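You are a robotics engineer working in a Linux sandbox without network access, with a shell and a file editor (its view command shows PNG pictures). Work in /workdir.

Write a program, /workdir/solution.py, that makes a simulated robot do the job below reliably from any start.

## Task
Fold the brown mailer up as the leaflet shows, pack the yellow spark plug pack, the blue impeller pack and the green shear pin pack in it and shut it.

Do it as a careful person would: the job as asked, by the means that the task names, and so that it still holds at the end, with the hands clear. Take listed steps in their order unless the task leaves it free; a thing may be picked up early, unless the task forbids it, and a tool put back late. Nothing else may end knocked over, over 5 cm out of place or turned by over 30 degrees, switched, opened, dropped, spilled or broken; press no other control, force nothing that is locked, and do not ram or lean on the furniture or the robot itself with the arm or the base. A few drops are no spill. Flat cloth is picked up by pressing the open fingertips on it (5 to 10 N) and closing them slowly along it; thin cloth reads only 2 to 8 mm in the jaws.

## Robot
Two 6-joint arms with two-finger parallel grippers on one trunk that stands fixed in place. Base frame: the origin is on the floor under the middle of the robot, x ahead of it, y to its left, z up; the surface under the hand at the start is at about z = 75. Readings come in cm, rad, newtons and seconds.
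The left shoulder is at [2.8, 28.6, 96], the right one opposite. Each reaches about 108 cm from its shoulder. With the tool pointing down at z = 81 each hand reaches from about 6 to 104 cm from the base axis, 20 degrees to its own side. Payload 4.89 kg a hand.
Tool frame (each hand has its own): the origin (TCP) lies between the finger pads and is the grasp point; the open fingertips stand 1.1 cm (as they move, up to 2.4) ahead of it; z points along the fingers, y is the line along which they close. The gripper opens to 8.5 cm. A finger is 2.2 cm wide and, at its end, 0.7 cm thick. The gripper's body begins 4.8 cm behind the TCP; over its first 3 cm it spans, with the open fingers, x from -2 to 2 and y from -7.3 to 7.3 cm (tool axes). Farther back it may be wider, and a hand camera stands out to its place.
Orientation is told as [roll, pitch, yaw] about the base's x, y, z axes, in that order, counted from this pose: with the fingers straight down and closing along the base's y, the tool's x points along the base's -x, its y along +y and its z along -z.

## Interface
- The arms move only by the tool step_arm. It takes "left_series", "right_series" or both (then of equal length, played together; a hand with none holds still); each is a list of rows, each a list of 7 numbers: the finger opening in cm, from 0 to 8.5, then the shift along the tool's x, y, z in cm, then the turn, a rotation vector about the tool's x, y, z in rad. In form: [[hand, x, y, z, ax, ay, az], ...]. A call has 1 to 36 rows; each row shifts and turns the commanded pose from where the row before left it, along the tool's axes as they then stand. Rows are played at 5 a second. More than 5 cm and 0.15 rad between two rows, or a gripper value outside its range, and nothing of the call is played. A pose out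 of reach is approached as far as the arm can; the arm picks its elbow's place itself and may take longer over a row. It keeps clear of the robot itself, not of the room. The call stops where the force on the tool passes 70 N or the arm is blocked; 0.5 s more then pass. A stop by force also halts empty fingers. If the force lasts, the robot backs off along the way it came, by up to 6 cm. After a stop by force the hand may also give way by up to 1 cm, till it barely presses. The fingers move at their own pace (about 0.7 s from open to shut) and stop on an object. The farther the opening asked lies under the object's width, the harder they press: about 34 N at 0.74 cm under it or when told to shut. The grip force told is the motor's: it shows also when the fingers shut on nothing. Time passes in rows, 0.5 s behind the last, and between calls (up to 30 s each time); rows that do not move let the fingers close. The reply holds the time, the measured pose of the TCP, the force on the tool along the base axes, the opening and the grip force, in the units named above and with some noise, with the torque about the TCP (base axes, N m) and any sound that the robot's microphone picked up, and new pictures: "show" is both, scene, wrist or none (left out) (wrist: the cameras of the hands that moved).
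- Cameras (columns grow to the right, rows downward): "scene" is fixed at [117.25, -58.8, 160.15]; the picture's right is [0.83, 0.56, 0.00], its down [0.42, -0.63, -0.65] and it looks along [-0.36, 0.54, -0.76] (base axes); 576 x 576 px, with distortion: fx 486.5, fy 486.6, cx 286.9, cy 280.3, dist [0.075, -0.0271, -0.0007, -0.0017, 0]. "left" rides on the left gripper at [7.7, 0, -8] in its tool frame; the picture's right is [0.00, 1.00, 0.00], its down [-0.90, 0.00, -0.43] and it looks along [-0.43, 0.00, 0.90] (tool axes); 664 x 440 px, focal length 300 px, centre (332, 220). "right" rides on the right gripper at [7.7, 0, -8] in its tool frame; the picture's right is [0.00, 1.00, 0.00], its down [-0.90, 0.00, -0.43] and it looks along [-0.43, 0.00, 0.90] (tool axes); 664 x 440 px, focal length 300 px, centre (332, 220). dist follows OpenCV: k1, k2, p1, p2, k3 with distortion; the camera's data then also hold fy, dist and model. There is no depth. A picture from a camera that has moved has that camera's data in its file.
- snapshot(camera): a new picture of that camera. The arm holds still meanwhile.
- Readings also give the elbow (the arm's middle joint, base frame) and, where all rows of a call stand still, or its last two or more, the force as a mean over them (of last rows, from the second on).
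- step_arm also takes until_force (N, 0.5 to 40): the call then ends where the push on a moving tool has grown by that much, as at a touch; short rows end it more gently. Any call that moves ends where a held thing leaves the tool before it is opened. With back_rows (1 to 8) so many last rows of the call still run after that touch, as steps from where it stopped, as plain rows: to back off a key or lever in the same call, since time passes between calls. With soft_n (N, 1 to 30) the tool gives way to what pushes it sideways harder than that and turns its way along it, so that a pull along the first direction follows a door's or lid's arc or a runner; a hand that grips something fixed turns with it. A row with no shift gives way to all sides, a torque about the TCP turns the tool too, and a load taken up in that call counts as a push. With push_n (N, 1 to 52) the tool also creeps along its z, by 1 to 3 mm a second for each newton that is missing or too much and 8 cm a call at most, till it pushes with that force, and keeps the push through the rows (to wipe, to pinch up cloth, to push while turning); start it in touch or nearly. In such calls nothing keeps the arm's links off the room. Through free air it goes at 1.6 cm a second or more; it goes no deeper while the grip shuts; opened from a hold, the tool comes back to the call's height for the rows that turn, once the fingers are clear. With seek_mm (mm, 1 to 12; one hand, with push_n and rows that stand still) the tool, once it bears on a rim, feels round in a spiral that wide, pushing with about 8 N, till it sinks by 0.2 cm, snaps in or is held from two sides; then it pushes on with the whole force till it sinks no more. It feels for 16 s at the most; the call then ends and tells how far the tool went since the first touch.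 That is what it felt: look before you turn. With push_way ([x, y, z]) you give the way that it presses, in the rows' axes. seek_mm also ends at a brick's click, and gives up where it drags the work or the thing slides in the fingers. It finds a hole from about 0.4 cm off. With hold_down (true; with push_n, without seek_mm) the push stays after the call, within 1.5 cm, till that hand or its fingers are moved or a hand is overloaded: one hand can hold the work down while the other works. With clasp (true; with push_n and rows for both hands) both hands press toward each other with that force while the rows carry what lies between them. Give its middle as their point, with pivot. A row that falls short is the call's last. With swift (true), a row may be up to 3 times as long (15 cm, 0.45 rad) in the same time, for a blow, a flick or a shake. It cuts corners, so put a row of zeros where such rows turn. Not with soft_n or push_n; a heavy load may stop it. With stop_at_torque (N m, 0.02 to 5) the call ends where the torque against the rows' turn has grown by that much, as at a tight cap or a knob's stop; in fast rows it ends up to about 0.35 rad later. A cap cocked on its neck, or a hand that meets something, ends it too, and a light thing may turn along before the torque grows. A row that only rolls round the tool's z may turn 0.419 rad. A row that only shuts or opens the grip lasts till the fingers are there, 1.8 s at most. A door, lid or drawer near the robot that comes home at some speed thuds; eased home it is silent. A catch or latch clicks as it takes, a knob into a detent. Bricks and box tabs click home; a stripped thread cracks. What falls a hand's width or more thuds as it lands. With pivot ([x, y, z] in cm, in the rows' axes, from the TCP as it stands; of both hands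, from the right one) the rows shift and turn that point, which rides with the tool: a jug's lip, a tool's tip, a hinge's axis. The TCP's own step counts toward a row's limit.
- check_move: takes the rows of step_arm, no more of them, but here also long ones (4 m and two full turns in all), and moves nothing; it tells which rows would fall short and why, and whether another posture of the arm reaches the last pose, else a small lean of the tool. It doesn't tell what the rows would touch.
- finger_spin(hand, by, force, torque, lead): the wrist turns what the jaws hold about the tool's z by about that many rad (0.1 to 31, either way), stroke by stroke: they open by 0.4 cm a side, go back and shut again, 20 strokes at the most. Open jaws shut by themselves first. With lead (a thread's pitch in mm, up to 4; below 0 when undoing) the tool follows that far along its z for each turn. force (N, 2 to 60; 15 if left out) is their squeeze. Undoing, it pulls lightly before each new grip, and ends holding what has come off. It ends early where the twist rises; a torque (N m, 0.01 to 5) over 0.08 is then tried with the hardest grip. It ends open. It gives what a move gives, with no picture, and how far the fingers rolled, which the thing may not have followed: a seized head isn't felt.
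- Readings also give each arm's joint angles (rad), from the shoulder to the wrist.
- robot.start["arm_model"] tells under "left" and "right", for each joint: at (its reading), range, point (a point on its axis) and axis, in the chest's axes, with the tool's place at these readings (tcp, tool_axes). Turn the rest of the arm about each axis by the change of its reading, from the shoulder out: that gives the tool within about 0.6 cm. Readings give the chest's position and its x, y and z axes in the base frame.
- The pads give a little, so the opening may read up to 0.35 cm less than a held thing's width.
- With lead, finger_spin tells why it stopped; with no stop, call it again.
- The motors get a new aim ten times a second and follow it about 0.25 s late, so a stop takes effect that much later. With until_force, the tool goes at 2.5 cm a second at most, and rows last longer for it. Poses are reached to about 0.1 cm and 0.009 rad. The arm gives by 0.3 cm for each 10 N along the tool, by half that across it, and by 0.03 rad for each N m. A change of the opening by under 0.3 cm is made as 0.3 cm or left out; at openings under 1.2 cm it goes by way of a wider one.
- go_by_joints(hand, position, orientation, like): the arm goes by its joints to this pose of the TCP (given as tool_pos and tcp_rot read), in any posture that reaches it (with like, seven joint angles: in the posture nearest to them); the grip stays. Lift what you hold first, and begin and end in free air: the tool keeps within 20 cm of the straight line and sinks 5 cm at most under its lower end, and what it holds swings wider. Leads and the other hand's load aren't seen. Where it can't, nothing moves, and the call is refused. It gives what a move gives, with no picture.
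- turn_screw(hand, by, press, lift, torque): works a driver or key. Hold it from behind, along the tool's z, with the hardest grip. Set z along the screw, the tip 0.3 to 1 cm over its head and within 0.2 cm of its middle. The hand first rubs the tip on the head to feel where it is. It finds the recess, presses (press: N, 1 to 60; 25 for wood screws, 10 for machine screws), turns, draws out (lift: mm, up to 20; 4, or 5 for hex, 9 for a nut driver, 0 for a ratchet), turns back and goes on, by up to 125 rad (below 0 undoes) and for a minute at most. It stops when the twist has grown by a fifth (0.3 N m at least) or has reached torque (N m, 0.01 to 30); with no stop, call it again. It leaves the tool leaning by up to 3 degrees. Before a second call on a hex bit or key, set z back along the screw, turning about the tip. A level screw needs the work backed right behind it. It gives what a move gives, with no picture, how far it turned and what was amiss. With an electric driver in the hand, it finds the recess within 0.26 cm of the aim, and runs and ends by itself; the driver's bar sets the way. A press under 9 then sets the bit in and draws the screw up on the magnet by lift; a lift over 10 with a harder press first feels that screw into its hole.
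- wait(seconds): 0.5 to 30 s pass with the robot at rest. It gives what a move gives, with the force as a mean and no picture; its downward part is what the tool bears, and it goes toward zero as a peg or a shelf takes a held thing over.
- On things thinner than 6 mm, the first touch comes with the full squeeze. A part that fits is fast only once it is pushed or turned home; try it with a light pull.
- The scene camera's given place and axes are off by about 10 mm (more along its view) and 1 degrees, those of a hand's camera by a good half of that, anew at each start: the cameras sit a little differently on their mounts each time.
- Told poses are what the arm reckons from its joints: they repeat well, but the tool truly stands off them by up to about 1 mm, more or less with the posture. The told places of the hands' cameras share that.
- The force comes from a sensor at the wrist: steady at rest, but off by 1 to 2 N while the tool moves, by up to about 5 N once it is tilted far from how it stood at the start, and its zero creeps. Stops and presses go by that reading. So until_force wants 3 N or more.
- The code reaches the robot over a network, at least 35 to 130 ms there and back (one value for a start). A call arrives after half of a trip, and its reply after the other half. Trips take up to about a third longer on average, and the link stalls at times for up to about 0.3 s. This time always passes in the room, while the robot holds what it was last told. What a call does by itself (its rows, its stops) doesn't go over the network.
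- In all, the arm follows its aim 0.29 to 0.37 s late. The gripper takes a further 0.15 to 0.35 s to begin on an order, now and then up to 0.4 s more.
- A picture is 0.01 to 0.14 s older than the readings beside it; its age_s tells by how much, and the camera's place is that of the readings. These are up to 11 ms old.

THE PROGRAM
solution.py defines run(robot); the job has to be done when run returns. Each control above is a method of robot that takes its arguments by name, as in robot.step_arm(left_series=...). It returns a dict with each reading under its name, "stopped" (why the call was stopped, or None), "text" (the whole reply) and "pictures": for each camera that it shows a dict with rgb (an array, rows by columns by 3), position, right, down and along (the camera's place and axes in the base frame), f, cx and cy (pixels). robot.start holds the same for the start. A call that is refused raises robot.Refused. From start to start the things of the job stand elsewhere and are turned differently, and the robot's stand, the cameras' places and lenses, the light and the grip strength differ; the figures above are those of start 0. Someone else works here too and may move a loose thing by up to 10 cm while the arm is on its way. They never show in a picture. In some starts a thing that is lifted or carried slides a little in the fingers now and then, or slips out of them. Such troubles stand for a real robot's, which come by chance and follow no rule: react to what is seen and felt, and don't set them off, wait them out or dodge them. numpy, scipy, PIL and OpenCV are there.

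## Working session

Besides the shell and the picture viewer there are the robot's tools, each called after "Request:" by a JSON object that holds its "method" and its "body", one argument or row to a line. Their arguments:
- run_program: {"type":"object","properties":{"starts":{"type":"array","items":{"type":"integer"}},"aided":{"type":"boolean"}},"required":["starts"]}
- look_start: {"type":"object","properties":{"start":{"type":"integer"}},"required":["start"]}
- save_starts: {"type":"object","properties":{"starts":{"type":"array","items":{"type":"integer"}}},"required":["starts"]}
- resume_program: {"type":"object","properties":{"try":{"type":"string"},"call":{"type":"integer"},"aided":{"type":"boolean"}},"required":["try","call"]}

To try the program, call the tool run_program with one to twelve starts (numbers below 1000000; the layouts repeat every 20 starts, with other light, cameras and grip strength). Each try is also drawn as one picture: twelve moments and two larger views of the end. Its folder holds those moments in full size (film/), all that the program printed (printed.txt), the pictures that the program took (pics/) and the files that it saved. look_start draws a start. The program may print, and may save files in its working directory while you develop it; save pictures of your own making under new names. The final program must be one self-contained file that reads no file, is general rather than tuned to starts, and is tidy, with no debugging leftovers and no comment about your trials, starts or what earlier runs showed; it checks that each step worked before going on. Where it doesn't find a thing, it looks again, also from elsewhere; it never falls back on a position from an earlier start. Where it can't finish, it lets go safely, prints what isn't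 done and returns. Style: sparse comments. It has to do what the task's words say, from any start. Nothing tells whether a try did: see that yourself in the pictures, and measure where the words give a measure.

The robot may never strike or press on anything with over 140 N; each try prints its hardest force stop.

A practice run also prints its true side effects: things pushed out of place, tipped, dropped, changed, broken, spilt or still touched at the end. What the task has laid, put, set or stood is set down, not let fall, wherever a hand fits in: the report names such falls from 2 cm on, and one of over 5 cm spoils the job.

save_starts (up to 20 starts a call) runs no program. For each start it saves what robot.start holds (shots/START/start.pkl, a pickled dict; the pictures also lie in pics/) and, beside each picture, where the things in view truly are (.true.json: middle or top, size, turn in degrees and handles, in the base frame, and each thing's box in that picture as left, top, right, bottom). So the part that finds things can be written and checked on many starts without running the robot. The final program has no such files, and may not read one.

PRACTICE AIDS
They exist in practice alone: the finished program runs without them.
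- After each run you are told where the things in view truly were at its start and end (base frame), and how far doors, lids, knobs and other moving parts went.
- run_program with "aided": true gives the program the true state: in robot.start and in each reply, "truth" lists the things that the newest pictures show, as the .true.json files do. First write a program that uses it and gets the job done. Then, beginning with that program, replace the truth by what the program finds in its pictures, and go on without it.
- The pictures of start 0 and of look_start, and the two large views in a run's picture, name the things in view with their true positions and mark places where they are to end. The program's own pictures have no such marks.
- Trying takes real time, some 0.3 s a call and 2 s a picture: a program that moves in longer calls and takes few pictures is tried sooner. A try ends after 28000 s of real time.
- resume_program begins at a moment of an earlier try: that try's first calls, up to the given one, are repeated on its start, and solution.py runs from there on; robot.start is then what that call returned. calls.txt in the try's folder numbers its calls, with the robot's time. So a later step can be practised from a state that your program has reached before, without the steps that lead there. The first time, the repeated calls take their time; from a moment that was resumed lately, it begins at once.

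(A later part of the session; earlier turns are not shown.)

```bash
cd /workdir; cat dev/lib2.py
```

```text
def hinged(origin, out, up, r, deg):
    """Point at r along a panel that has turned by deg from `out` toward `up`, and the normal of its outer face."""
    t = np.radians(deg)
    return np.asarray(origin, float) + r * (out * np.cos(t) + up * np.sin(t)), out * np.sin(t) - up * np.cos(t)
def reach_of(R, n):
    return 1.1 * abs(R[:, 0] @ n) + 0.7 * abs(R[:, 1] @ n)
HAND = {1: 'right', -1: 'left'}
class Fold(Job):
    def look(s, h, tag=''):
        s.snap(h); s.locate(); s.tell('look ' + tag, h)
        s.log = getattr(s, 'log', []); s.log.append((tag, h, s.r['time'], s.seen, s.r['pictures'][h])); pickle.dump(s.log, open('log.pkl', 'wb'))
    def need(s, name, deg):
        if s.truth[name]['now'] < deg: raise SystemError(name)
    def touching(s, R, point, n):
        return s.at(point + n * (0.15 + reach_of(R, n)), R)
    def arc(s, R, origin, out, up, r, a, b, step=8):
        poses = []
        for t in np.linspace(a, b, int(np.ceil(abs(b - a) / step)) + 1):
            p, Q, g = s.touching(R, *hinged(origin, out, up, r, t))
            p[2] = max(p[2], s.c[2] + 0.15 + reach_of(R, Z) - R[2, 2] * tip_len(0))
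            poses.append((p, Q, g))
        return poses
    def press(s, h, u, v, R, force=(0, 0, 30), gap=0, over=12):
        low = 0.3 + 1.1 * abs(R[2, 0]) + (0.1 if gap == 0 else 0); force = s.B @ np.asarray(force, float)
        s.go(h, [s.at((u, v, over), R, gap), s.at((u, v, low + 0.8), R, gap), s.at((u, v, low + 0.1), R, gap), 2]); zero = s.force(h)
        p, Q, _ = s.cmd[h]; d = vec(-0.15 * force[2] / 30, 0, -force[2] / 30) - np.r_[force[:2] / 27, 0] * 0
        s.go(h, [(p + d, Q, gap), 2], step=0.35); s.tell('pressed', h)
        p, Q, _ = s.cmd[h]; s.go(h, [(p + (s.force(h) - zero - force) / vec(30, 30, 30), Q, gap), 2]); s.tell('hold', h)
    def prise(s, h, point, out, origin, axis, top, force, cam, over=8):
        R = ori(cam); point = np.asarray(point, float); start = point + out * 1.9 + Z * 0.04
        s.go(h, [s.at(start + Z * over, R), s.at(start + Z * 0.7, R), 1, s.at(start + Z * 0.2, R), s.at(start, R), 2]); zero = s.force(h); d = 0.8
        for i in range(6):
            p, Q, _ = s.cmd[h]
            s.go(h, [(p - s.B @ out * d / 2, Q, 0), (p - s.B @ out * d, Q, 0), 2])
            f = (s.B.T @ (s.force(h) - zero)) @ out; s.tell('push', h)
            if f > force * 0.85: break
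            d = min(0.35, (force - f) / 24)
        p, Q, _ = s.cmd[h]
        arm = s.B.T @ (p - s.c) - out * 1.1 - origin; arm[2] = 0
        s.play({h: [(p + s.B @ (rot(axis, t) @ arm - arm), Q, 0) for t in np.arange(3, top + 1, 3)]}, show='wrist'); s.tell('lifted', h)
    def front_wall(s):
        k = 1 if s.yaw > -90 else -1; h = HAND[k]
        s.go(h, [s.at((k * 20, -12, 18), ori(-90), 0)])
        s.press(HAND[-k], 2 * k, 2, ori(-90, (-30 * k, 0)), force=(0, 5, 26))
        s.prise(h, (3 * k, -12.42, 0), -V, vec(0, -6.15, 0), -U, 45, 9.5, -90)
        R = ori(-90, (0, -30)); H = (4.5 * k, -6.15, 0.15)
        s.go(h, [s.at((4 * k, -15, 5.5), ori(-90)), s.at((6 * k, -12, 18), ori(-90))]); s.look(h, 'front prised'); s.need('front wall', 9)
        s.go(h, [s.at((4.5 * k, -15.5, 3), R), s.at((4.5 * k, -14.5, 0.7), R), 1] + s.arc(R, H, -V, Z, 5, 8, 147), step=3); s.tell('bent', h)
        s.pause(8); s.tell('held', h)
        s.go(h, s.arc(R, H, -V, Z, 5, 147, 75, 12) + [s.at((4 * k, -12, 10), R), s.at((8 * k, -10, 20), ori(-90))]); s.look(h, 'front up')
        return k
    def free(s, h, d=14):
        s.sync(h); p, Q, g = s.cmd[h]; s.go(h, [(p - Q[:, 2] * d, Q, g), 1]); s.sync(h)
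    def park(s, h):
        k = 1 if h == 'right' else -1
        s.go(h, [s.at((26 * k, -4, 20), ori(-90), 0)])
    def grip(s, h, u=4.5, lean=20):
        k = 1 if h == 'right' else -1; R = ori(90 - 90 * k, (lean * k, 0))
        s.go(h, [s.at((u * k + k * 2, -6.3, 10), R, 4), s.at((u * k, -6.25, 3.5), R, 4), 1])
        p, Q, _ = s.cmd[h]; s.go(h, [(p, Q, 0)]); s.tell('gripped', h)
        s.held = s.B.T @ (p - s.c), s.B.T @ Q
    def tilted(s, axis, deg, about, lift=0.0):
        T = rot(axis, deg); q, Q = s.held
        return s.c + s.B @ (about + T @ (q - about) + Z * lift), s.B @ T @ Q, 0
    def ungrip(s, h):
        p, Q, _ = s.cmd[h]; s.go(h, [(p, Q, 3.5)]); s.go(h, [(p - Q[:, 2] * 7, Q, 3.5)])
    def place(s, centre, yaw):
        s.grip('left'); poses = []; y0 = s.yaw; s.c = np.r_[centre, s.c[2]]
        for b in np.linspace(0, 1, 5):
            s.yaw = y0 + (yaw - y0) * b; s.B = rot(Z, s.yaw); poses.append(s.tilted(U, 0, Z))
        s.go('left', poses, step=2, turn=0.08)
    def back_wall(s):
        R = ori(-90, (55, 0))
        s.go('left', [s.tilted(-V, 9, vec(-20, 0, 0))])
        s.go('right', [s.at((16, 24, 10), R), s.at((11, 26.2, 5), R), s.at((10.7, 26.2, 0.8), R), 1, s.at((6, 26.2, 0.8), R)], step=3)
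        s.go('left', [s.tilted(U, 0, vec(0, -6.15, 0))])
        s.ungrip('left')
        s.press('left', -4, -1.5, ori(-90, (-30, 0)), force=(0, 0, 20), over=9); s.look('right', 'pressed')
        sweep = s.sweep
        low = [(9, 19.8, 6, 0, 3.4), (24, 19.8, 6.2, 0, 3.2)]; high = [(75, 19.5, 6.6, 10, 2.8)]
        s.go('right', sweep(low + high), step=2.5, show='both'); s.tell('raised', 'right'); s.need('back wall', 50)
        s.go('right', [3] + sweep(high + low[1:]), show='both'); s.tell('eased', 'right')
        s.free('left', 10); s.go('left', [s.at((-20, 0, 9), ori(-180, (-25, 0)), 8.5)])
        s.hold('left', -19.5, 0, ori(-180, (-25, 0)), force=25, over=4); s.look('left', 'held')
        s.go('right', sweep(low[1:] + [(55, 19.5, 6.4, 20, 3), (72, 19, 6.8, 38, 1), (73, 13, 7.5, 38, 0), (76, 7.5, 8, 35, 0), (90, 6.5, 8.2, 22, 0)]), step=2.5, show='both'); s.tell('upright', 'right')
        s.overbend()
    def overbend(s):
        R = ori(-90, (55, 0)); sweep = s.sweep
        s.go('right', sweep([(90, 6.5, 8.2, 22, 0), (115, 6.5, 8.2, 0, 0), (140, 6.5, 8.2, 0, 0)]) + sweep([(140, 6.5, 8.2, 0, 0), (158, 6.5, 8.2, 0, 0)], 2), step=2.5, show='both'); s.tell('bent', 'right')
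        s.pause(8); s.tell('held', 'right')
        s.go('right', sweep([(158, 6.5, 8.2, 0, 0), (115, 6.5, 8.2, 0, 0), (81, 7, 8.2, 28, 0)]) + [s.at((19, 12, 9), rot(-U, 25) @ R), s.at((26, -2, 20), R)]); s.look('right', 'back up'); s.need('back wall', 70)
    def sweep(s, keys, step=6):
        keys = np.array(keys, float); poses = []; R = ori(-90, (55, 0))
        for a, b in zip(keys, keys[1:]):
            for t, r, u, back, shaft in np.linspace(a, b, int(np.ceil(abs(b[0] - a[0]) / step)) + 1)[1:]:
                Q = rot(-U, back) @ R; point, n = hinged((u, 6.15, 0.15), V, Z, r, t)
                slope = Q[:, 2] * shaft; slope[0] = 0
                poses.append(s.touching(Q, point + slope, n))
        return poses
    def ear(s, side, sv, top=152):
        h = HAND[side]; R = rot(Z, -8 * side * sv) @ ori(-90, (55 * side, 0))
        out, up = U * side, -V * sv
        def at(t, z): return s.touching(R, *hinged((10 * side, 6.15 * sv, z), out, up, 4.9, t))
        s.go(h, [s.at((side * 19, sv * 11, 6), R), at(-40, 3), 1] + [at(t, np.interp(t, [50, top], [3, 1.7])) for t in np.linspace(-28, top, 17)], step=3, show='wrist'); s.tell('bent', h)
        s.pause(6); s.tell('held', h)
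        s.go(h, [at(t, np.interp(t, [90, top], [1.0, 1.7])) for t in np.linspace(top, 78, 7)] + [s.at((side * 15, 0, 4), R), s.at((side * 19, 0, 6), R)]); s.tell('off', h)
    def ears(s, side):
        h = HAND[side]
        s.ear(side, -1); s.ear(side, 1)
        s.go(h, [s.at((side * 24, -2, 14), ori(-90, (45 * side, 0)))]); s.look(h, 'ears')
    def side_wall(s, side, about):
        h, o = HAND[side], HAND[-side]; out = U * side; R = ori(-90, (45 * side, 0))
        for attempt in range(3):
            s.go(o, [s.tilted(-V * side, np.degrees(6.6 / (about + 23.5)), -out * about)], step=1)
            s.go(h, [s.at(out * 26 + Z * 10, R)], show='wrist'); z = s.truth[h + ' inner wall']['centre'][2] - 75; print('flap', z)
            if z > 4.5: break
            s.go(o, [s.tilted(U, 0, Z)], step=1); s.ungrip(o); s.grip(o)
        s.go(h, [s.at(out * 25 + Z * 3, R), 1, s.at(out * 20 + Z * 3, R)], step=3)
        s.go(o, [s.tilted(U, 0, Z)])
        path = [s.touching(R, *hinged(out * 10.33 + Z * 0.15, out, Z, 10.2, t)) for t in np.arange(24, 89, 8)]
        s.go(h, path, show='wrist'); s.tell('up', h); s.need(HAND[side] + ' outer wall', 60)
        s.roll(side)
    def roll(s, side):
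        h = HAND[side]; out = U * side
        def pinch(inner, lean, gap=None):
            across = out * np.cos(np.radians(lean)) - Z * np.sin(np.radians(lean))
            if gap is None: gap = (10.5 + 3.7 * np.sin(np.radians(max(0, -lean))) - inner @ out) / (across @ out)
            return s.at(inner + across * gap / 2, ori(-90, (lean * side, 0)), gap)
        def roll(psi):
            top, _ = hinged(out * 10.33 + Z * 6.45, Z, -out, 0.67, min(psi * 0.8, 90)); point, n = hinged(top, Z, -out, np.interp(psi, [90, 130], [5.2, 5.5]), psi)
            lean = np.interp(psi, [0, 60, 90, 120, 152], [45, 45, 35, 20, -4])
            inner = point + n * (0.15 + 0.75 * max(0, np.cos(np.radians(psi + lean))))
            return pinch(inner, lean, min(psi / 9, 7.5) if psi < 90 else None)
        s.heard = ''
        s.go(h, [roll(t) for t in np.arange(8, 153, 8)] + [2], show='wrist'); s.tell('rolled', h)
        path = [pinch(out * u + Z * z, lean) for u, z, lean in np.linspace((6.95, 1.53, -4), (9.52, 1.7, 0), 7)[1:]]
        p, Q, _ = path[-1]
        s.go(h, path + [(p, Q, 0), 3], show='wrist'); s.tell('pinched', h)
        for d in (0.6, 1.2, 1.6):
            if s.heard.count('click') >= 2 or s.r[h + '_finger_gap'] > 1.2: break
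            s.go(h, [(p - Z * d, Q, 0), 1], step=0.3, show='wrist'); s.tell('pushed', h)
        s.go(h, [(p, Q, 3), 2, (p + Z * 8, Q, 3), s.at(out * 14 - V * 2 + Z * 16, Q, 0)]); s.look(h, 'side')
    def swap(s, h):
        o = 'left' if h == 'right' else 'right'; k = 1 if h == 'right' else -1
        s.go(h, [s.at((16 * k, -6.3, 14), ori(90 - 90 * k, (20 * k, 0)), 4)])
        s.grip(h); s.ungrip(o); s.go(o, [s.at((-20 * k, -6, 14), ori(-90, (-45 * k, 0)))])
```

```bash
cd /workdir; cat dev/lib3.py dev/e22.py dev/e20.py; cat dev/vis.py
```

```text
PACKS = {'green shear pin pack': (7.0, 4.2, 2.0), 'yellow spark plug pack': (9.0, 2.6, 2.4), 'blue impeller pack': (5.6, 5.4, 2.6)}
HINGE = vec(0, 6.15, 6.45)
class Pack(Fold):
    def pack(s, name, u, edge=None):
        h = 'right'; length, width, height = PACKS[name]; t = s.truth[name]
        az = (t['yaw'] % 180); R = ori(az, 11 * dirn(az)[:2]); c = vec(*t['centre']) - Z * (height / 2 - 0.6)
        p = c - R[:, 2] * tip_len(width); wide = width + 2
        s.go(h, [(p + Z * 12, R, wide), (p + Z * 2, R, wide), (p, R, wide), 1]); s.go(h, [(p, R, width - 0.8)]); s.tell('picked', h)
        Q = ori(-90, (0, -11)); g = width - 0.8
        def at(u, v, z): return (*s.at((u, v, z), Q, width)[:2], g)
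        s.go(h, [(p + Z * 3, R, g), (p + Z * 11, R, g), at(22, -2, 12), at(u, 0.35, 12), 1, at(u, 0.35, 2), 1], show='wrist'); s.tell('over', h)
        s.go(h, [at(u, 0.35, 0.6)], step=0.25, until_force=4); s.tell('down', h)
        p, _, _ = s.cmd[h]; R = s.B @ Q; g = width + 0.7
        s.go(h, [(p, R, g)])
        if edge:
            k = np.sign(edge); a = u - k * (width / 2 + 1.5)
            s.go(h, [(p + Z * 3, R, g), 1, s.at((a, 0.35, 4.2), Q), 3, s.at((a, 0.35, 1), Q), 1, s.at((edge - k * (width + 0.7), 0.35, 1), Q), 2], step=1.5); s.tell('pushed', h)
            s.go(h, [s.at((edge - k * (width + 1.3), 0.35, 1), Q), s.at((edge - k * (width + 1.3), 0, 12), Q), s.at((22, -2, 14), Q)], show='wrist')
        else:
            s.go(h, [(p + Z * 12, R, g)], show='wrist')
        s.locate(); s.tell('packed', h); print({n: s.B.T @ (vec(*s.truth[n]['centre']) - s.c) for n in PACKS})
    def wings(s):
        def at(k, L, t, gap, back=0):
            T = rot(U, L); W = rot(Z, -k * t)
            point = HINGE + T @ (vec(9.2 * k, 0, 7.7 + back) + W @ U * k * 3.3)
            return (*s.at(point, T @ W @ ori(90 - 90 * k))[:2], gap)
        def both(keys, **opt):
            s.play({HAND[k]: s.route(HAND[k], [q if isinstance(q, int) else at(k, *q) for q in keys]) for k in (1, -1)}, **opt)
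        for k in (1, -1):
            s.go(HAND[k], [s.at((k * 16, -4, 22), ori(90 - 90 * k), 4)])
        both([(0, 0, 4, 8), 1, (0, 0, 4), 1])
        both([(0, 0, 0)], show='both'); s.tell('wings', 'left'); s.tell('wings', 'right')
        both([(0, t, 0) for t in range(8, 97, 8)], show='both'); s.tell('bent', 'left'); s.tell('bent', 'right')
        both([(L, 96, 0) for L in np.linspace(6, 58, 9)] + [25], show='both'); s.tell('in', 'left'); s.tell('in', 'right')
        both([(58, 92, 0), (48, 92, 0)]); both([(48, 92, 2)]); both([(48, 92, 2, 5), 1], show='both'); s.tell('off', 'left')
        s.play({HAND[k]: s.route(HAND[k], [(s.cmd[HAND[k]][0] + s.B @ vec(8 * k, 0, 0), *s.cmd[HAND[k]][1:]), s.at((k * 24, -6, 24), ori(-90), 2)]) for k in (1, -1)}, show='both'); s.locate(); s.tell('away', 'right')
    def flap(s):
        h = 'right'; L = s.truth['lid']['now']
        def at(L, t, u, gap):
            T = rot(U, L); F = rot(U, L + t)
            return (*s.at(HINGE + T @ Z * 12 + F @ Z * 3.2 + U * u, F @ np.column_stack([Z, V, -U]))[:2], gap)
        s.go(h, [at(L, 0, 18, 3.5), at(L, 0, 11, 3.5), at(L, 0, 6.3, 3.5), 1], show='both'); s.tell('at flap', h)
        s.go(h, [at(L, 0, 6.3, 0)])
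        s.go(h, [at(L, t, 6.3, 0) for t in np.linspace(8, 95, 12)] + [15], show='both'); s.tell('flap bent', h)
        s.go(h, [at(L, t, 6.3, 0) for t in np.linspace(87, 60, 4)]); s.go(h, [at(L, 60, 6.3, 2.5)])
        s.go(h, [at(L, 60, 16, 2.5), s.at((16, -4, 24), ori(0), 6)], show='both'); s.locate(); s.tell('flap off', h)
    def tuck(s):
        h = 'right'; L0 = s.truth['lid']['now']
        def at(L, t, lift=0.0):
            T = rot(U, L); F = rot(U, L + t)
            a = HINGE + T @ vec(0, 0.15, 9); b = HINGE + T @ Z * 12 + F @ vec(0, 0.15, 3.8)
            y = unit(b - a); R = frame(np.cross(y, U) * -1 if np.cross(y, U)[2] > 0 else np.cross(y, U), y)
            if R[0, 0] < 0: R = R @ np.diag([-1.0, -1, 1])
            return s.at((a + b) / 2 - R[:, 2] * lift, R, np.linalg.norm(b - a))
        s.go(h, [at(L0, 50, 6), at(L0, 50, 1.5), at(L0, 55)] + [at(L, t) for L, t in np.linspace((L0, 55), (58, 108), 8)[1:]] + [2], show='both'); s.tell('straddled', h)
        s.go(h, [at(L, 108) for L in (61, 64, 67, 70)] + [1], show='both'); s.tell('entered', h)
        def push(L, tilt):
            R = ori(0, (0, -tilt)); return s.at(HINGE + rot(U, L) @ vec(0, 0.15, 9), R, 5, V)
        s.go(h, [push(70, 30), push(72, 15), push(76, 5), push(82, 0), push(88, 0), push(91, 0), 2], show='both'); s.tell('shut', h)
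        s.pause(3)
        s.go(h, [s.at((0, -4, 20), ori(0), 5)], show='both'); s.locate(); s.tell('off', h)
        s.pause(10); s.look(h, 'end')
def run(robot):
    g = Pack(robot); g.locate(); print('start', g.c, g.yaw)
    try:
        b = g.truth['spares board']; a = np.radians(b['yaw']); left = b['centre'][1] + 7.5 * abs(np.sin(a)) + 13 * abs(np.cos(a))
        k = g.front_wall(); g.free(HAND[-k], 12); g.park('right')
        g.place((g.c[0], max(g.c[1], left + 29)), -90); g.back_wall()
        g.free('left', 10); g.place(g.c[:2], -90); g.ears(1); g.swap('right'); g.ears(-1); g.side_wall(-1, 20); g.swap('left'); g.side_wall(1, 10.5)
        g.park('right'); g.c = vec(max(60, g.c[0] + 8), max(left + 14, 4), 75); g.go('left', [g.tilted(U, 0, Z)], step=2)
        g.ungrip('left'); g.go('left', [g.at((-12, -6, 20), ori(-90), 8.5)]); g.look('left', 'done'); g.park('left')
        g.pack('green shear pin pack', -3.0, -7.8); g.pack('yellow spark plug pack', 3.8, 7.8); g.pack('blue impeller pack', 0.8)
        g.wings(); g.flap(); g.tuck()
    except SystemError as e: print('failed', e)
def run(robot):
    g = Pack(robot); g.c = vec(46.13, 19.97, 75); g.yaw = -89.6; g.B = rot(Z, g.yaw)
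    for n, c in zip(PACKS, ([44.5, -17.2, 76.9], [59.5, -17.5, 77.1], [52.5, -17.4, 77.2])): g.truth[n] = dict(centre=c, yaw=-91)
    try:
        g.park('left')
        g.pack('green shear pin pack', -3.0, -7.8); g.pack('yellow spark plug pack', 3.8, 7.8); g.pack('blue impeller pack', 0.8)
        g.wings()
    except SystemError as e: print('failed', e)
import json, numpy as np, cv2
from PIL import Image
def load(path):
    c=json.load(open(path.replace('.png','.json'))); c['rgb']=np.array(Image.open(path).convert('RGB'))
    for k in('position','right','down','along'): c[k]=np.array(c[k])
    return c
def project(c,P):
    d=P-c['position']; z=d@c['along']; x=(d@c['right'])/z; y=(d@c['down'])/z
    if c.get('dist') is not None:
        k1,k2,p1,p2,k3=c['dist']; r2=x*x+y*y; s=1+k1*r2+k2*r2*r2+k3*r2**3
        x,y=x*s+2*p1*x*y+p2*(r2+2*x*x),y*s+p1*(r2+2*y*y)+2*p2*x*y
    return np.stack([c['cx']+c['f']*x,c['cy']+c.get('fy',c['f'])*y],-1)
def rect(c,centre,yaw,u0,u1,v0,v1,ppc,z=75.3):
    a=np.radians(yaw); U=np.array([np.cos(a),np.sin(a),0]); V=np.array([-np.sin(a),np.cos(a),0])
    u,v=np.meshgrid(np.arange(u0,u1,1/ppc),np.arange(v1,v0,-1/ppc))
    P=np.array([centre[0],centre[1],z])+u[...,None]*U+v[...,None]*V
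    q=project(c,P).astype(np.float32)
    im=cv2.remap(c['rgb'],q[...,0]-0.5,q[...,1]-0.5,cv2.INTER_CUBIC)
    return im
def grid(im,u0,u1,v0,v1,ppc,step=2):
    im=im.copy()
    for u in range(int(np.ceil(u0/step))*step,int(u1)+1,step):
        for v in range(int(np.ceil(v0/step))*step,int(v1)+1,step):
            cv2.drawMarker(im,(int((u-u0)*ppc),int((v1-v)*ppc)),(255,0,0),cv2.MARKER_CROSS,5,1)
        cv2.putText(im,str(u),(int((u-u0)*ppc)-8,12),0,0.4,(255,255,0),1)
    for v in range(int(np.ceil(v0/step))*step,int(v1)+1,step):
        cv2.putText(im,str(v),(0,int((v1-v)*ppc)+4),0,0.4,(255,255,0),1)
    return im
def sheet(paths,out,cols=3,scale=1.0):
    ims=[Image.open(p).convert('RGB') for p in paths]
    w=max(i.width for i in ims); h=max(i.height for i in ims)
    S=Image.new('RGB',(w*cols,h*((len(ims)+cols-1)//cols)))
    from PIL import ImageDraw
    for k,i in enumerate(ims):
        ImageDraw.Draw(i).text((4,4),paths[k].split('/')[-1],fill=(255,255,0)); S.paste(i,((k%cols)*w,(k//cols)*h))
    if scale!=1: S=S.resize((int(S.width*scale),int(S.height*scale)),Image.LANCZOS)
    S.save(out)
```

```bash
cd /workdir; cat runs/043_start3/calls.txt | cut -c1-140 | head -130; ls runs/043_start3 runs/043_start3/pics | head -120
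```

```text
1 2.7 s step_arm
2 5.3 s step_arm
3 7.0 s step_arm
4 8.3 s step_arm
5 11.3 s step_arm
6 12.8 s step_arm
7 14.3 s step_arm
8 17.9 s step_arm
9 20.5 s step_arm
10 20.5 s snapshot
11 26.8 s step_arm
12 35.4 s wait
13 38.8 s step_arm
14 38.9 s snapshot
15 40.3 s step_arm
16 42.9 s step_arm
17 46.5 s step_arm
18 48.0 s step_arm
19 49.6 s step_arm
20 50.7 s step_arm
21 56.0 s step_arm
22 57.1 s step_arm
23 58.4 s step_arm
24 59.4 s step_arm
25 63.5 s step_arm
26 65.0 s step_arm
27 66.2 s step_arm
28 66.3 s snapshot
29 69.4 s step_arm
30 72.4 s step_arm
31 73.9 s step_arm
32 76.8 s step_arm
33 78.0 s step_arm
34 80.3 s step_arm
35 80.4 s snapshot
36 84.7 s step_arm
37 89.1 s step_arm
38 97.7 s wait
39 103.7 s step_arm
40 103.7 s snapshot
41 105.2 s step_arm
42 107.5 s step_arm
43 108.9 s step_arm
44 110.6 s step_arm
45 116.9 s step_arm
46 123.4 s wait
47 126.3 s step_arm
48 132.0 s step_arm
49 138.5 s wait
50 141.4 s step_arm
51 142.7 s step_arm
52 142.7 s snapshot
53 146.7 s step_arm
54 148.5 s step_arm
55 150.0 s step_arm
56 151.3 s step_arm
57 152.3 s step_arm
58 155.4 s step_arm
59 161.1 s step_arm
60 167.6 s wait
61 170.5 s step_arm
62 176.2 s step_arm
63 182.8 s wait
64 185.6 s step_arm
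65 186.9 s step_arm
66 186.9 s snapshot
67 188.2 s step_arm
68 189.3 s step_arm
69 191.2 s step_arm
70 192.2 s step_arm
71 194.7 s step_arm
72 199.2 s step_arm
73 200.1 s step_arm
74 203.6 s step_arm
75 204.8 s step_arm
76 206.3 s step_arm
77 207.6 s step_arm
78 211.7 s step_arm
79 211.7 s snapshot
80 213.0 s step_arm
81 214.9 s step_arm
82 216.6 s step_arm
83 218.0 s step_arm
84 219.1 s step_arm
85 222.2 s step_arm
86 223.3 s step_arm
87 224.5 s step_arm
88 226.4 s step_arm
89 227.5 s step_arm
90 229.9 s step_arm
91 234.8 s step_arm
92 238.1 s step_arm
93 239.4 s step_arm
94 240.9 s step_arm
95 242.2 s step_arm
96 246.2 s step_arm
97 246.3 s snapshot
98 249.4 s step_arm
99 251.8 s step_arm
100 253.1 s step_arm
101 254.2 s step_arm
102 257.2 s step_arm
103 257.3 s snapshot
104 259.4 s step_arm
105 263.2 s step_arm
106 265.5 s step_arm
107 271.4 s step_arm
108 273.4 s step_arm
109 274.9 s step_arm
110 279.1 s step_arm
111 282.0 s step_arm
112 285.9 s step_arm
113 288.0 s step_arm
114 293.4 s step_arm
115 295.4 s step_arm
116 296.9 s step_arm
117 300.9 s step_arm
118 303.4 s step_arm
119 307.3 s step_arm
120 309.2 s step_arm
121 314.8 s step_arm
122 316.8 s step_arm
123 318.3 s step_arm
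124 319.6 s step_arm
125 322.7 s step_arm
126 325.7 s step_arm
127 327.9 s step_arm
128 329.6 s step_arm
129 332.8 s step_arm
130 340.3 s step_arm
runs/043_start3:
calls.txt
film
film.png
log.pkl
pics
printed.txt
solution.py

runs/043_start3/pics:
000_left.json
000_left.png
000_right.json
000_right.png
000_scene.json
000_scene.png
010_right.json
010_right.png
013_right.json
013_right.png
019_right.json
019_right.png
037_right.json
037_right.png
038_right.json
038_right.png
038_scene.json
038_scene.png
039_right.json
039_right.png
039_scene.json
039_scene.png
045_left.json
045_left.png
046_right.json
046_right.png
046_scene.json
046_scene.png
047_right.json
047_right.png
047_scene.json
047_scene.png
052_right.json
052_right.png
058_right.json
058_right.png
063_right.json
063_right.png
069_right.json
069_right.png
077_left.json
077_left.png
082_left.json
082_left.png
087_left.json
087_left.png
089_left.json
089_left.png
092_left.json
092_left.png
094_left.json
094_left.png
095_left.json
095_left.png
096_left.json
096_left.png
097_left.json
097_left.png
098_left.json
098_left.png
100_left.json
100_left.png
102_left.json
102_left.png
111_right.json
111_right.png
114_right.json
114_right.png
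116_right.json
116_right.png
117_right.json
117_right.png
118_right.json
118_right.png
119_right.json
119_right.png
120_right.json
120_right.png
123_right.json
123_right.png
130_left.json
130_left.png
134_right.json
134_right.png
139_right.json
139_right.png
143_right.json
143_right.png
148_right.json
148_right.png
151_right.json
151_right.png
155_right.json
155_right.png
159_left.json
159_left.png
159_right.json
159_right.png
159_scene.json
159_scene.png
160_left.json
160_left.png
160_right.json
160_right.png
160_scene.json
160_scene.png
161_left.json
161_left.png
161_right.json
161_right.png
```

```bash
cd /workdir; grep -v "^  text" runs/043_start3/printed.txt | cut -c1-260 | head -90
```

```text
start [52.92 18.66 75.  ] -89.42706130231653
pressed t=7 l tip[2.03 2.01 0.35] F[-1.13 -2.99 18.6 ] g0.0 |  | [52.92 18.66] -89.4
hold t=8 l tip[2.02 2.   0.34] F[ 3.22  2.27 25.1 ] g0.0 |  | [52.92 18.66] -89.4
push t=13 r tip[  3.01 -13.53   0.06] F[ 0.68 -1.91  0.  ] g0.0 |  | [52.92 18.66] -89.4
push t=14 r tip[  3.02 -13.52   0.06] F[ 1.62 -8.22  1.5 ] g0.0 |  | [52.92 18.66] -89.4
lifted t=18 r tip[  3.02 -11.87   4.35] F[ 1.3  -9.91  3.3 ] g0.0 | frontwall=43 | [52.92 18.66] -89.4
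look front prised t=20 r tip[  6.   -11.98  17.89] F[ 0.3 -0.1  0.1] g0.0 | frontwall=16 | [52.92 18.68] -89.4
bent t=27 r tip[ 4.48 -2.34  3.43] F[ 0.42 -7.6   7.7 ] g0.0 | frontwall=142 Lfrontear=-14 Rfrontear=-14 | [52.92 18.68] -89.4
held t=35 r tip[ 4.49 -2.22  3.31] F[ 0.23 -6.6   5.1 ] g0.0 | frontwall=144 Lfrontear=-20 Rfrontear=-20 | [52.92 18.68] -89.4
look front up t=39 r tip[  8.02 -10.07  19.97] F[ 0.2 -0.  -0.1] g0.0 | frontwall=85 Lfrontear=-8 Rfrontear=-8 | [52.92 18.68] -89.4
gripped t=48 l tip[-4.43 -6.29  3.37] F[-0.  -0.3  0.8] g0.32 | frontwall=90 Lfrontear=-8 Rfrontear=-8 | [52.92 18.68] -89.4
pressed t=65 l tip[-4.03 -1.48  0.35] F[-0.6 -0.6 16.2] g0.0 | backwall=6 frontwall=84 Lfrontear=-8 Linnerwall=1 Louterwall=1 Lwalltop=1 lid=4 | [52.92 18.68] -90.0
hold t=66 l tip[-4.04 -1.49  0.33] F[ 2.3 -0.  20.7] g0.0 | backwall=6 frontwall=84 Lfrontear=-8 Linnerwall=1 Louterwall=0 Lwalltop=1 lid=4 | [52.92 18.68] -90.0
look pressed t=66 r tip[ 7.65 25.97  0.78] F[ 0.94  0.86 -0.3 ] g0.0 | backwall=6 frontwall=84 Lfrontear=-8 Linnerwall=1 Louterwall=0 Lwalltop=1 lid=4 | [52.83 19.27] -87.7
raised t=69 r tip[ 6.61 12.11 17.07] F[ 0.7   2.47 -0.5 ] g0.0 | backwall=69 frontwall=84 Lfrontear=-8 Linnerwall=1 Llidwing=1 Louterwall=0 Lwalltop=1 lid=10 | [52.83 19.27] -87.7
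eased t=72 r tip[ 6.2  24.63  5.28] F[0.6  0.08 0.6 ] g0.0 | backwall=28 frontwall=84 Lfrontear=-8 Linnerwall=1 Louterwall=0 Lwalltop=1 lid=1 | [52.83 19.27] -87.7
look held t=80 l tip[-19.23   0.59   0.68] F[ 3.04 -5.23 24.6 ] g8.57 | backwall=28 Lfrontear=-8 Llidwing=1 | [52.9  19.59] -86.0
upright t=85 r tip[8.27 7.48 6.72] F[-0.09  4.42  0.7 ] g0.0 | backwall=88 Lfrontear=-8 Linnerwall=1 Llidwing=1 Lwalltop=-1 lid=2 | [52.9  19.59] -86.0
bent t=89 r tip[8.23 0.88 4.5 ] F[-2.02 11.27 18.7 ] g0.0 | backwall=146 Lbackear=-17 Lfrontear=-8 Linnerwall=1 Llidwing=1 Lwalltop=-0 Rbackear=-17 Rfrontear=-8 Rlidwing=4 | [52.9  19.59] -86.0
held t=98 r tip[8.25 0.67 4.24] F[-1.45  6.52 15.2 ] g0.0 | backwall=148 Lbackear=-29 Lfrontear=-8 Linnerwall=1 Llidwing=1 Lwalltop=-0 Rbackear=-28 Rfrontear=-8 Rlidwing=4 | [52.9  19.59] -86.0
look back up t=104 r tip[26.02 -1.2  19.98] F[0.74 0.86 0.  ] g0.0 | backwall=88 frontwall=84 Lbackear=-14 Lfrontear=-8 Linnerwall=1 Llidwing=1 Lwalltop=-1 lid=1 Rfrontear=-8 Rlidwing=2 | [52.58 19.6 ] -87.1
gripped t=109 l tip[-4.37 -6.26  3.44] F[ 0.27 -0.61  0.9 ] g0.28 | backwall=86 frontwall=90 Lbackear=-14 Lfrontear=-8 Linnerwall=0 Llidwing=1 Lwalltop=-1 lid=1 Rfrontear=-8 Rlidwing=1 | [52.58 19.6 ] -87.1
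bent t=117 r tip[ 6.22 -2.7   1.66] F[1.8 1.7 0.3] g0.0 | backwall=82 frontwall=90 Lbackear=-14 Lfrontear=-8 Llidwing=1 Lwalltop=-1 lid=1 Rbackear=-13 Rfrontear=149 | [52.58 19.6 ] -90.0
held t=123 r tip[ 6.22 -2.69  1.66] F[1.5 1.5 0.2] g0.0 | backwall=82 frontwall=90 Lbackear=-14 Lfrontear=-8 Llidwing=1 Lwalltop=-1 lid=1 Rbackear=-13 Rfrontear=149 | [52.58 19.6 ] -90.0
off t=126 r tip[18.96 -0.03  5.97] F[ 0.6  0.7 -0.1] g0.0 | backwall=82 frontwall=90 Lbackear=-14 Lfrontear=-8 Llidwing=1 Lwalltop=-1 lid=1 Rbackear=-13 Rfrontear=88 | [52.58 19.6 ] -90.0
bent t=132 r tip[6.2  2.74 1.7 ] F[ 0.6 -0.1  0.2] g0.0 | backwall=86 frontwall=90 Lbackear=-14 Lfrontear=-8 Llidwing=1 Lwalltop=-0 lid=1 Rbackear=149 Rfrontear=88 | [52.58 19.6 ] -90.0
held t=138 r tip[6.21 2.75 1.7 ] F[0.7 0.1 0.3] g0.0 | backwall=83 frontwall=90 Lbackear=-14 Lfrontear=-8 Llidwing=1 Lwalltop=-0 lid=1 Rbackear=148 Rfrontear=88 | [52.58 19.6 ] -90.0
off t=141 r tip[18.88  0.02  5.92] F[-0.1  0.1 -0.1] g0.0 | backwall=83 frontwall=90 Lbackear=-14 Lfrontear=-8 Llidwing=1 Lwalltop=-0 lid=1 Rbackear=87 Rfrontear=88 | [52.58 19.6 ] -90.0
look ears t=143 r tip[23.96 -1.86 13.91] F[ 0.3  0.9 -0.5] g0.0 | backwall=82 frontwall=90 Lbackear=-14 Lfrontear=-8 Linnerwall=0 Llidwing=1 Lwalltop=-0 lid=1 Rfrontear=88 Rlidwing=1 | [52.48 19.59] -90.0
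gripped t=150 r tip[ 4.42 -6.29  3.25] F[ 0.4  2.9 -0.1] g0.32 | backwall=82 frontwall=90 Lbackear=-14 Lfrontear=-8 Llidwing=1 Lwalltop=-0 lid=1 Rbackear=87 Rfrontear=88 Rlidwing=1 | [52.48 19.59] -90.0
bent t=161 l tip[-6.19 -2.74  1.8 ] F[-1.6 -0.1  0.6] g0.0 | backwall=80 frontwall=90 Lbackear=-14 Lfrontear=149 Linnerwall=0 Llidwing=1 Lwalltop=-0 Rbackear=87 Rfrontear=88 | [52.48 19.59] -90.0
held t=168 l tip[-6.21 -2.72  1.8 ] F[-1.5 -0.2  0.7] g0.0 | backwall=80 frontwall=90 Lbackear=-14 Lfrontear=148 Linnerwall=0 Llidwing=1 Lwalltop=-0 Rbackear=87 Rfrontear=88 | [52.48 19.59] -90.0
off t=170 l tip[-18.96   0.02   6.12] F[-0.7 -0.3  0.3] g0.0 | backwall=80 frontwall=90 Lbackear=-14 Lfrontear=87 Linnerwall=0 Llidwing=1 Lwalltop=-0 Rbackear=87 Rfrontear=88 | [52.48 19.59] -90.0
bent t=176 l tip[-6.15  2.73  1.83] F[-0.8 -0.6  0.3] g0.0 | backwall=86 frontwall=90 Lbackear=150 Lfrontear=87 Linnerwall=0 Llidwing=1 Lwalltop=-0 lid=1 Rbackear=87 Rfrontear=88 | [52.48 19.59] -90.0
held t=183 l tip[-6.18  2.74  1.84] F[-0.6 -0.6  0.4] g0.0 | backwall=84 frontwall=90 Lbackear=150 Lfrontear=87 Linnerwall=0 Llidwing=1 Lwalltop=-0 lid=1 Rbackear=87 Rfrontear=88 | [52.48 19.59] -90.0
off t=186 l tip[-18.92   0.01   6.06] F[-0.4 -0.3  1. ] g0.0 | backwall=83 frontwall=90 Lbackear=88 Lfrontear=87 Linnerwall=0 Llidwing=1 Lwalltop=-0 lid=1 Rbackear=87 Rfrontear=88 | [52.48 19.59] -90.0
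look ears t=187 l tip[-23.94  -1.8   14.04] F[ 0.4 -0.7  0.2] g0.0 | backwall=83 frontwall=90 Lfrontear=87 Linnerwall=0 lid=1 Rbackear=87 Rfrontear=88 Rlidwing=1 | [52.28 19.61] -90.0
flap 5.799999999999997
up t=195 l tip[-11.27   0.03  10.45] F[-1.1 -0.3 -0.3] g0.0 | backwall=82 frontwall=90 Lbackear=88 Lfrontear=89 Linnerwall=5 Llidwing=1 Louterwall=84 Lwalltop=6 Rbackear=87 Rfrontear=87 Routerwall=1 Rwalltop=1 | [52.28 19.61] -90.0
  stopped: stopped in row 21 (left hand): the held thing left the tool; the commanded pose is now the measured one
rolled t=200 l tip[-8.87  0.02  1.84] F[0.1 0.1 2. ] g3.85 | backwall=83 frontwall=90 Lbackear=90 Lfrontear=90 Linnerwall=84 Llidwing=1 Louterwall=89 Lwalltop=68 lid=1 Rbackear=87 Rfrontear=87 Routerwall=1 Rwalltop=1 | [52.28 19.61] -90.0
pinched t=204 l tip[-9.98 -0.04  1.71] F[-0.4 -1.   0.5] g0.91 | backwall=83 frontwall=90 Lbackear=90 Lfrontear=90 Linnerwall=115 Llidwing=1 Louterwall=90 Lwalltop=65 lid=1 Rbackear=87 Rfrontear=87 Routerwall=1 Rwalltop=1 | [52.28 19.61] -90.0
pushed t=205 l tip[-9.97 -0.04  1.71] F[-0.4 -4.7 16.1] g0.91 | backwall=83 frontwall=90 Lbackear=90 Lfrontear=90 Linnerwall=115 Llidwing=1 Louterwall=90 Lwalltop=65 lid=1 Rbackear=87 Rfrontear=87 Routerwall=1 Rwalltop=1 | [52.28 19.61] -90.0
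pushed t=206 l tip[-9.97  0.01  1.66] F[-0.7 -8.4 29.4] g0.91 | backwall=83 frontwall=90 Lbackear=90 Lfrontear=90 Linnerwall=113 Llidwing=1 Louterwall=90 Lwalltop=67 lid=1 Rbackear=87 Rfrontear=87 Routerwall=1 Rwalltop=1 | [52.28 19.61] -90.0
pushed t=208 l tip[-9.99  0.08  1.32] F[ 0.5 -4.8 30.1] g0.91 | backwall=83 frontwall=90 Lbackear=90 Lfrontear=90 Linnerwall=111 Llidwing=1 Louterwall=90 Lwalltop=69 lid=1 Rbackear=87 Rfrontear=87 Routerwall=1 Rwalltop=1 | [52.28 19.61] -90.0
look side t=212 l tip[-13.91  -1.86  15.99] F[ 1.4 -0.3 -0.3] g0.0 | backwall=82 frontwall=90 Lbackear=88 Linnerwall=66 Llidwing=1 Louterwall=52 Lwalltop=38 Rbackear=87 Rfrontear=87 Rlidwing=1 Rwalltop=1 | [52.06 19.68] -90.0
gripped t=217 l tip[-4.42 -6.25  3.28] F[-0.7  1.6  0.5] g0.32 | backwall=82 frontwall=90 Lbackear=88 Linnerwall=66 Llidwing=1 Louterwall=51 Lwalltop=38 Rbackear=87 Rfrontear=87 Rlidwing=1 Rwalltop=1 | [52.06 19.68] -90.0
flap 6.099999999999994
up t=230 r tip[11.23 -0.12 10.32] F[1.7 0.6 0.1] g0.0 | backwall=81 frontwall=90 Lbackear=88 Lfrontear=87 Linnerwall=66 Louterwall=51 Lwalltop=38 Rbackear=88 Rfrontear=89 Rinnerwall=5 Rlidwing=1 Routerwall=84 Rwalltop=6 | [52.06 19.68] -90.0
rolled t=235 r tip[ 8.78 -0.12  1.89] F[ 0.4 -0.1  0.4] g3.92 | backwall=83 frontwall=90 Lbackear=88 Linnerwall=66 Llidwing=1 Louterwall=51 Lwalltop=38 Rbackear=92 Rfrontear=90 Rinnerwall=72 Routerwall=90 Rwalltop=79 | [52.06 19.68] -90.0
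pinched t=238 r tip[ 9.95 -0.1   1.78] F[-0.   0.2  2.6] g0.91 | backwall=83 frontwall=90 Lbackear=88 Linnerwall=66 Llidwing=1 Louterwall=51 Lwalltop=38 Rbackear=90 Rfrontear=90 Rinnerwall=110 Routerwall=90 Rwalltop=70 | [52.06 19.68] -90.0
pushed t=239 r tip[ 9.94 -0.1   1.77] F[ 2.9 -3.  15.7] g0.91 | backwall=83 frontwall=90 Lbackear=88 Linnerwall=66 Llidwing=1 Louterwall=51 Lwalltop=38 Rbackear=90 Rfrontear=90 Rinnerwall=110 Routerwall=90 Rwalltop=70 | [52.06 19.68] -90.0
pushed t=241 r tip[ 9.93 -0.09  1.74] F[ 5.2 -6.  28.3] g0.91 | backwall=83 frontwall=90 Lbackear=88 Linnerwall=66 Llidwing=1 Louterwall=51 Lwalltop=38 Rbackear=90 Rfrontear=90 Rinnerwall=108 Routerwall=90 Rwalltop=72 | [52.06 19.68] -90.0
pushed t=242 r tip[ 9.92 -0.01  1.44] F[ 6.  -5.  29.8] g0.94 | backwall=83 frontwall=90 Lbackear=88 Linnerwall=66 Llidwing=1 Louterwall=51 Lwalltop=38 Rbackear=90 Rfrontear=90 Rinnerwall=105 Routerwall=90 Rwalltop=75 | [52.06 19.68] -90.0
look side t=246 r tip[13.97 -1.99 15.92] F[-0.3  0.2 -0.2] g0.0 | backwall=84 frontwall=90 Lbackear=88 Linnerwall=66 Louterwall=51 Lwalltop=38 Rbackear=90 Rfrontear=90 Rinnerwall=105 Rlidwing=1 Routerwall=90 Rwalltop=74 | [51.98 19.72] -90.0
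look done t=257 l tip[-12.    -5.97  19.95] F[ 0.1 -1.2 -0.1] g8.47 | frontwall=90 Lfrontear=87 Linnerwall=66 Llidwing=1 Louterwall=51 Lwalltop=37 Rinnerwall=105 Rlidwing=1 Routerwall=90 Rwalltop=74 | [59.89  4.  ] -90.0
picked t=266 r tip[26.5   0.07  1.43] F[-0.1  0.2  0. ] g4.2 | frontwall=90 Lfrontear=87 Linnerwall=66 Llidwing=1 Louterwall=51 Lwalltop=37 Rbackear=90 Rinnerwall=105 Rlidwing=1 Routerwall=90 Rwalltop=74 | [59.89  4.  ] -90.0
over t=271 r tip[-3.12  0.28  1.99] F[-0.7 -0.3 -0.1] g4.2 | backwall=84 frontwall=90 Lbackear=88 Lfrontear=87 Linnerwall=66 Llidwing=1 Louterwall=49 Lwalltop=38 Rbackear=90 Rinnerwall=105 Routerwall=90 Rwalltop=74 | [59.89  4.  ] -90.0
down t=273 r tip[-3.09  0.29  0.85] F[-0.6  0.2  0.2] g4.2 | backwall=84 frontwall=90 Lbackear=88 Lfrontear=87 Linnerwall=68 Llidwing=1 Louterwall=46 Lwalltop=38 Rbackear=90 Rinnerwall=105 Routerwall=90 Rwalltop=74 | [59.89  4.  ] -90.0
pushed t=279 r tip[-3.    0.32  0.97] F[ 0.2 -0.3 -0.4] g0.0 | backwall=84 frontwall=90 Lbackear=88 Lfrontear=87 Linnerwall=66 Llidwing=1 Louterwall=46 Lwalltop=37 Rbackear=90 Rinnerwall=105 Routerwall=90 Rwalltop=74 | [59.89  4.  ] -90.0
packed t=282 r tip[22.02 -2.07 13.93] F[-0.7  -0.19 -0.1 ] g0.0 | Lfrontear=87 Linnerwall=66 Llidwing=1 Louterwall=46 Lwalltop=37 Rbackear=90 Rinnerwall=105 Rlidwing=1 Routerwall=90 Rwalltop=74 | [59.7  4.1] -89.4
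{'green shear pin pack': array([-6.19,  0.56,  1.3 ]), 'yellow spark plug pack': array([ 27.65, -14.98,   2.1 ]), 'blue impeller pack': array([27.22, -8.07,  2.2 ])}
picked t=288 r tip[ 27.49 -15.05   1.43] F[-0.2  0.2  0.3] g2.59 | frontwall=90 Lfrontear=87 Linnerwall=66 Llidwing=1 Louterwall=46 Lwalltop=37 Rbackear=90 Rinnerwall=105 Routerwall=90 Rwalltop=74 | [59.7  4.1] -89.4
over t=293 r tip[3.63 0.29 1.89] F[-0.2  0.3 -0.5] g2.59 | backwall=84 frontwall=90 Lbackear=88 Lfrontear=87 Linnerwall=66 Rbackear=90 Rfrontear=90 Rinnerwall=105 Rlidwing=1 Routerwall=90 Rwalltop=74 | [59.7  4.1] -89.4
down t=295 r tip[3.62 0.32 0.84] F[-0.4  0.   0.6] g2.59 | backwall=84 frontwall=90 Lbackear=88 Lfrontear=87 Linnerwall=66 Rbackear=90 Rfrontear=90 Rinnerwall=105 Rlidwing=1 Routerwall=90 Rwalltop=74 | [59.7  4.1] -89.4
pushed t=301 r tip[4.59 0.33 0.99] F[-0.4  0.4  0.1] g0.0 | backwall=84 frontwall=90 Lbackear=88 Lfrontear=87 Linnerwall=66 Rbackear=90 Rfrontear=90 Rinnerwall=105 Rlidwing=1 Routerwall=90 Rwalltop=74 | [59.7  4.1] -89.4
packed t=303 r tip[22.12 -1.99 13.94] F[-0.3  0.1  0. ] g0.0 | Linnerwall=66 Llidwing=1 Louterwall=46 Lwalltop=37 Rbackear=90 Rinnerwall=105 Rlidwing=1 Routerwall=90 Rwalltop=74 | [59.7   4.07] -89.4
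{'green shear pin pack': array([-6.23,  0.56,  1.3 ]), 'yellow spark plug pack': array([7.07, 0.43, 1.5 ]), 'blue impeller pack': array([27.19, -8.07,  2.2 ])}
picked t=309 r tip[27.26 -8.1   1.48] F[0.  0.1 0.7] g5.32 | Lfrontear=87 Linnerwall=66 Llidwing=1 Louterwall=46 Lwalltop=37 Rbackear=90 Rinnerwall=105 Rlidwing=1 Routerwall=90 Rwalltop=74 | [59.7   4.07] -89.4
over t=315 r tip[0.85 0.29 2.  ] F[-0.4 -0.1 -0.2] g5.32 | backwall=84 frontwall=90 Lbackear=88 Lfrontear=87 Linnerwall=66 Louterwall=46 Rbackear=90 Rinnerwall=105 Routerwall=90 Rwalltop=74 | [59.7   4.07] -89.4
down t=317 r tip[0.85 0.33 0.86] F[-0.1  0.1  0.9] g5.32 | backwall=84 frontwall=90 Lbackear=88 Lfrontear=87 Linnerwall=66 Louterwall=46 Rbackear=90 Rinnerwall=105 Routerwall=90 Rwalltop=74 | [59.7   4.07] -89.4
packed t=320 r tip[ 0.85  0.29 13.09] F[-0.1  0.  -0.5] g6.16 | backwall=84 frontwall=90 Linnerwall=66 Llidwing=1 Rbackear=90 Rinnerwall=105 Rlidwing=1 Routerwall=90 Rwalltop=74 | [59.72  4.08] -89.4
{'green shear pin pack': array([-6.21,  0.54,  1.3 ]), 'yellow spark plug pack': array([7.09, 0.4 , 1.5 ]), 'blue impeller pack': array([0.88, 0.17, 1.6 ])}
wings t=330 l tip[-12.44   6.06  14.03] F[-0.01 -0.6   0.  ] g0.32 | Lbackear=88 Linnerwall=66 Louterwall=46 Lwalltop=37 Rinnerwall=105 Routerwall=90 Rwalltop=74 | [59.72  4.08] -89.4
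wings t=330 r tip[12.5   6.19 14.11] F[ 0.6  -0.01  0.9 ] g0.28 | Lbackear=88 Linnerwall=66 Louterwall=46 Lwalltop=37 Rinnerwall=105 Routerwall=90 Rwalltop=74 | [59.72  4.08] -89.4
bent t=333 l tip[-8.81  2.75 14.05] F[-2.1  -0.28  0.2 ] g0.32 | Lbackear=88 Linnerwall=74 Llidwing=95 Lwalltop=41 lid=6 Rbackear=90 Rinnerwall=109 Rlidwing=96 Routerwall=90 Rwalltop=70 | [59.72  4.08] -89.4
bent t=333 r tip[ 8.91  2.84 14.12] F[ 1.7  -0.42  0.  ] g0.32 | Lbackear=88 Linnerwall=74 Llidwing=95 Lwalltop=41 lid=6 Rbackear=90 Rinnerwall=109 Rlidwing=96 Routerwall=90 Rwalltop=70 | [59.72  4.08] -89.4
in t=340 l tip[-8.79 -2.25  8.67] F[ 2.93  3.17 23.1 ] g0.38 | frontwall=88 Lbackear=92 Lfrontear=95 Linnerwall=110 Llidwing=95 Louterwall=59 Lwalltop=9 lid=22 Rbackear=89 Rfrontear=87 Rinnerwall=74 Rlidwing=91 Routerwall=62 Rwalltop=44 | [59.72  4.08] -89.4
in t=340 r tip[ 8.87 -2.14  8.73] F[-2.5  -0.37 22.9 ] g0.38 | frontwall=88 Lbackear=92 Lfrontear=95 Linnerwall=110 Llidwing=95 Louterwall=59 Lwalltop=9 lid=22 Rbackear=89 Rfrontear=87 Rinnerwall=74 Rlidwing=91 Routerwall=62 Rwalltop=44 | [59.72  4.08] -89.4
off t=344 l tip[-9.07 -5.63 12.37] F[ 0.1 -0.1 -1. ] g1.99 | Lfrontear=87 Linnerwall=80 Llidwing=54 Louterwall=53 Lwalltop=33 Rbackear=87 Rfrontear=87 Rinnerwall=68 Rlidwing=51 Routerwall=53 Rwalltop=45 | [59.72  4.08] -89.4
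away t=347 r tip[24.47 -0.09 23.92] F[0. 0. 0.] g1.99 | Lfrontear=87 Linnerwall=80 Llidwing=54 Louterwall=53 Lwalltop=33 Rinnerwall=67 Rlidwing=51 Routerwall=53 Rwalltop=45 | [54.6   4.37] -91.1
at flap t=352 r tip[ 6.5   2.66 21.1 ] F[0.49 0.51 1.  ] g3.46 | backwall=84 frontwall=85 Llidwing=54 Lwalltop=33 lid=6 Rbackear=87 Rfrontear=87 Rinnerwall=67 Rlidwing=51 Routerwall=53 | [54.6   4.37] -91.1
flap bent t=359 r tip[ 6.4   0.34 17.07] F[-0.42  0.99  1.  ] g0.0 | backwall=83 frontwall=85 Linnerwall=79 Llidwing=54 lid=6 Rbackear=87 Rfrontear=87 Rinnerwall=66 Rlidwing=51 Routerwall=53 | [54.6   4.37] -91.1
flap off t=368 r tip[16.1  -3.95 23.88] F[-0.11  0.3  -0.3 ] g5.98 | Linnerwall=79 Llidwing=54 Lwalltop=33 lid=6 Rbackear=87 Rfrontear=87 Rinnerwall=66 Rlidwing=51 Routerwall=53 Rwalltop=44 | [54.6   4.36] -91.1
straddled t=370 r tip[ 2.47  6.69 21.79] F[1.21 4.63 7.3 ] g6.33 | backwall=56 Lbackear=88 Linnerwall=66 Llidwing=54 Lwalltop=28 lid=8 Rbackear=87 Rinnerwall=63 Rlidwing=51 Rwalltop=42 tuckflap=1 | [54.6   4.36] -91.1
entered t=372 r tip[ 2.55  4.04 21.43] F[0.98 1.22 0.5 ] g4.3 | backwall=63 Linnerwall=66 Llidwing=54 Lwalltop=28 lid=8 Rbackear=87 Rinnerwall=63 Rlidwing=51 Routerwall=51 Rwalltop=42 tuckflap=1 | [54.6   4.36] -91.1
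shut t=373 r tip[ 2.52  4.27 22.31] F[1.95 2.44 3.9 ] g5.0 | backwall=58 Lbackear=88 Linnerwall=66 Llidwing=54 Lwalltop=28 lid=8 Rbackear=87 Rinnerwall=63 Rlidwing=51 Rwalltop=42 tuckflap=1 | [54.6   4.36] -91.1
off t=377 r tip[ 8.03 10.95 22.33] F[0.86 3.44 5.5 ] g5.0 | backwall=58 Lbackear=88 Linnerwall=66 Llidwing=54 Lwalltop=28 lid=8 Rbackear=87 Rinnerwall=63 Rlidwing=51 Rwalltop=42 tuckflap=1 | [48.13 10.17] -92.3
look end t=388 r tip[ 8.05 10.94 22.32] F[1.37 3.26 5.  ] g5.0 | backwall=58 Lbackear=88 Linnerwall=66 Llidwing=54 Lwalltop=28 lid=8 Rbackear=87 Rinnerwall=63 Rlidwing=51 Rwalltop=42 tuckflap=1 | [48.13 10.17] -92.3
```

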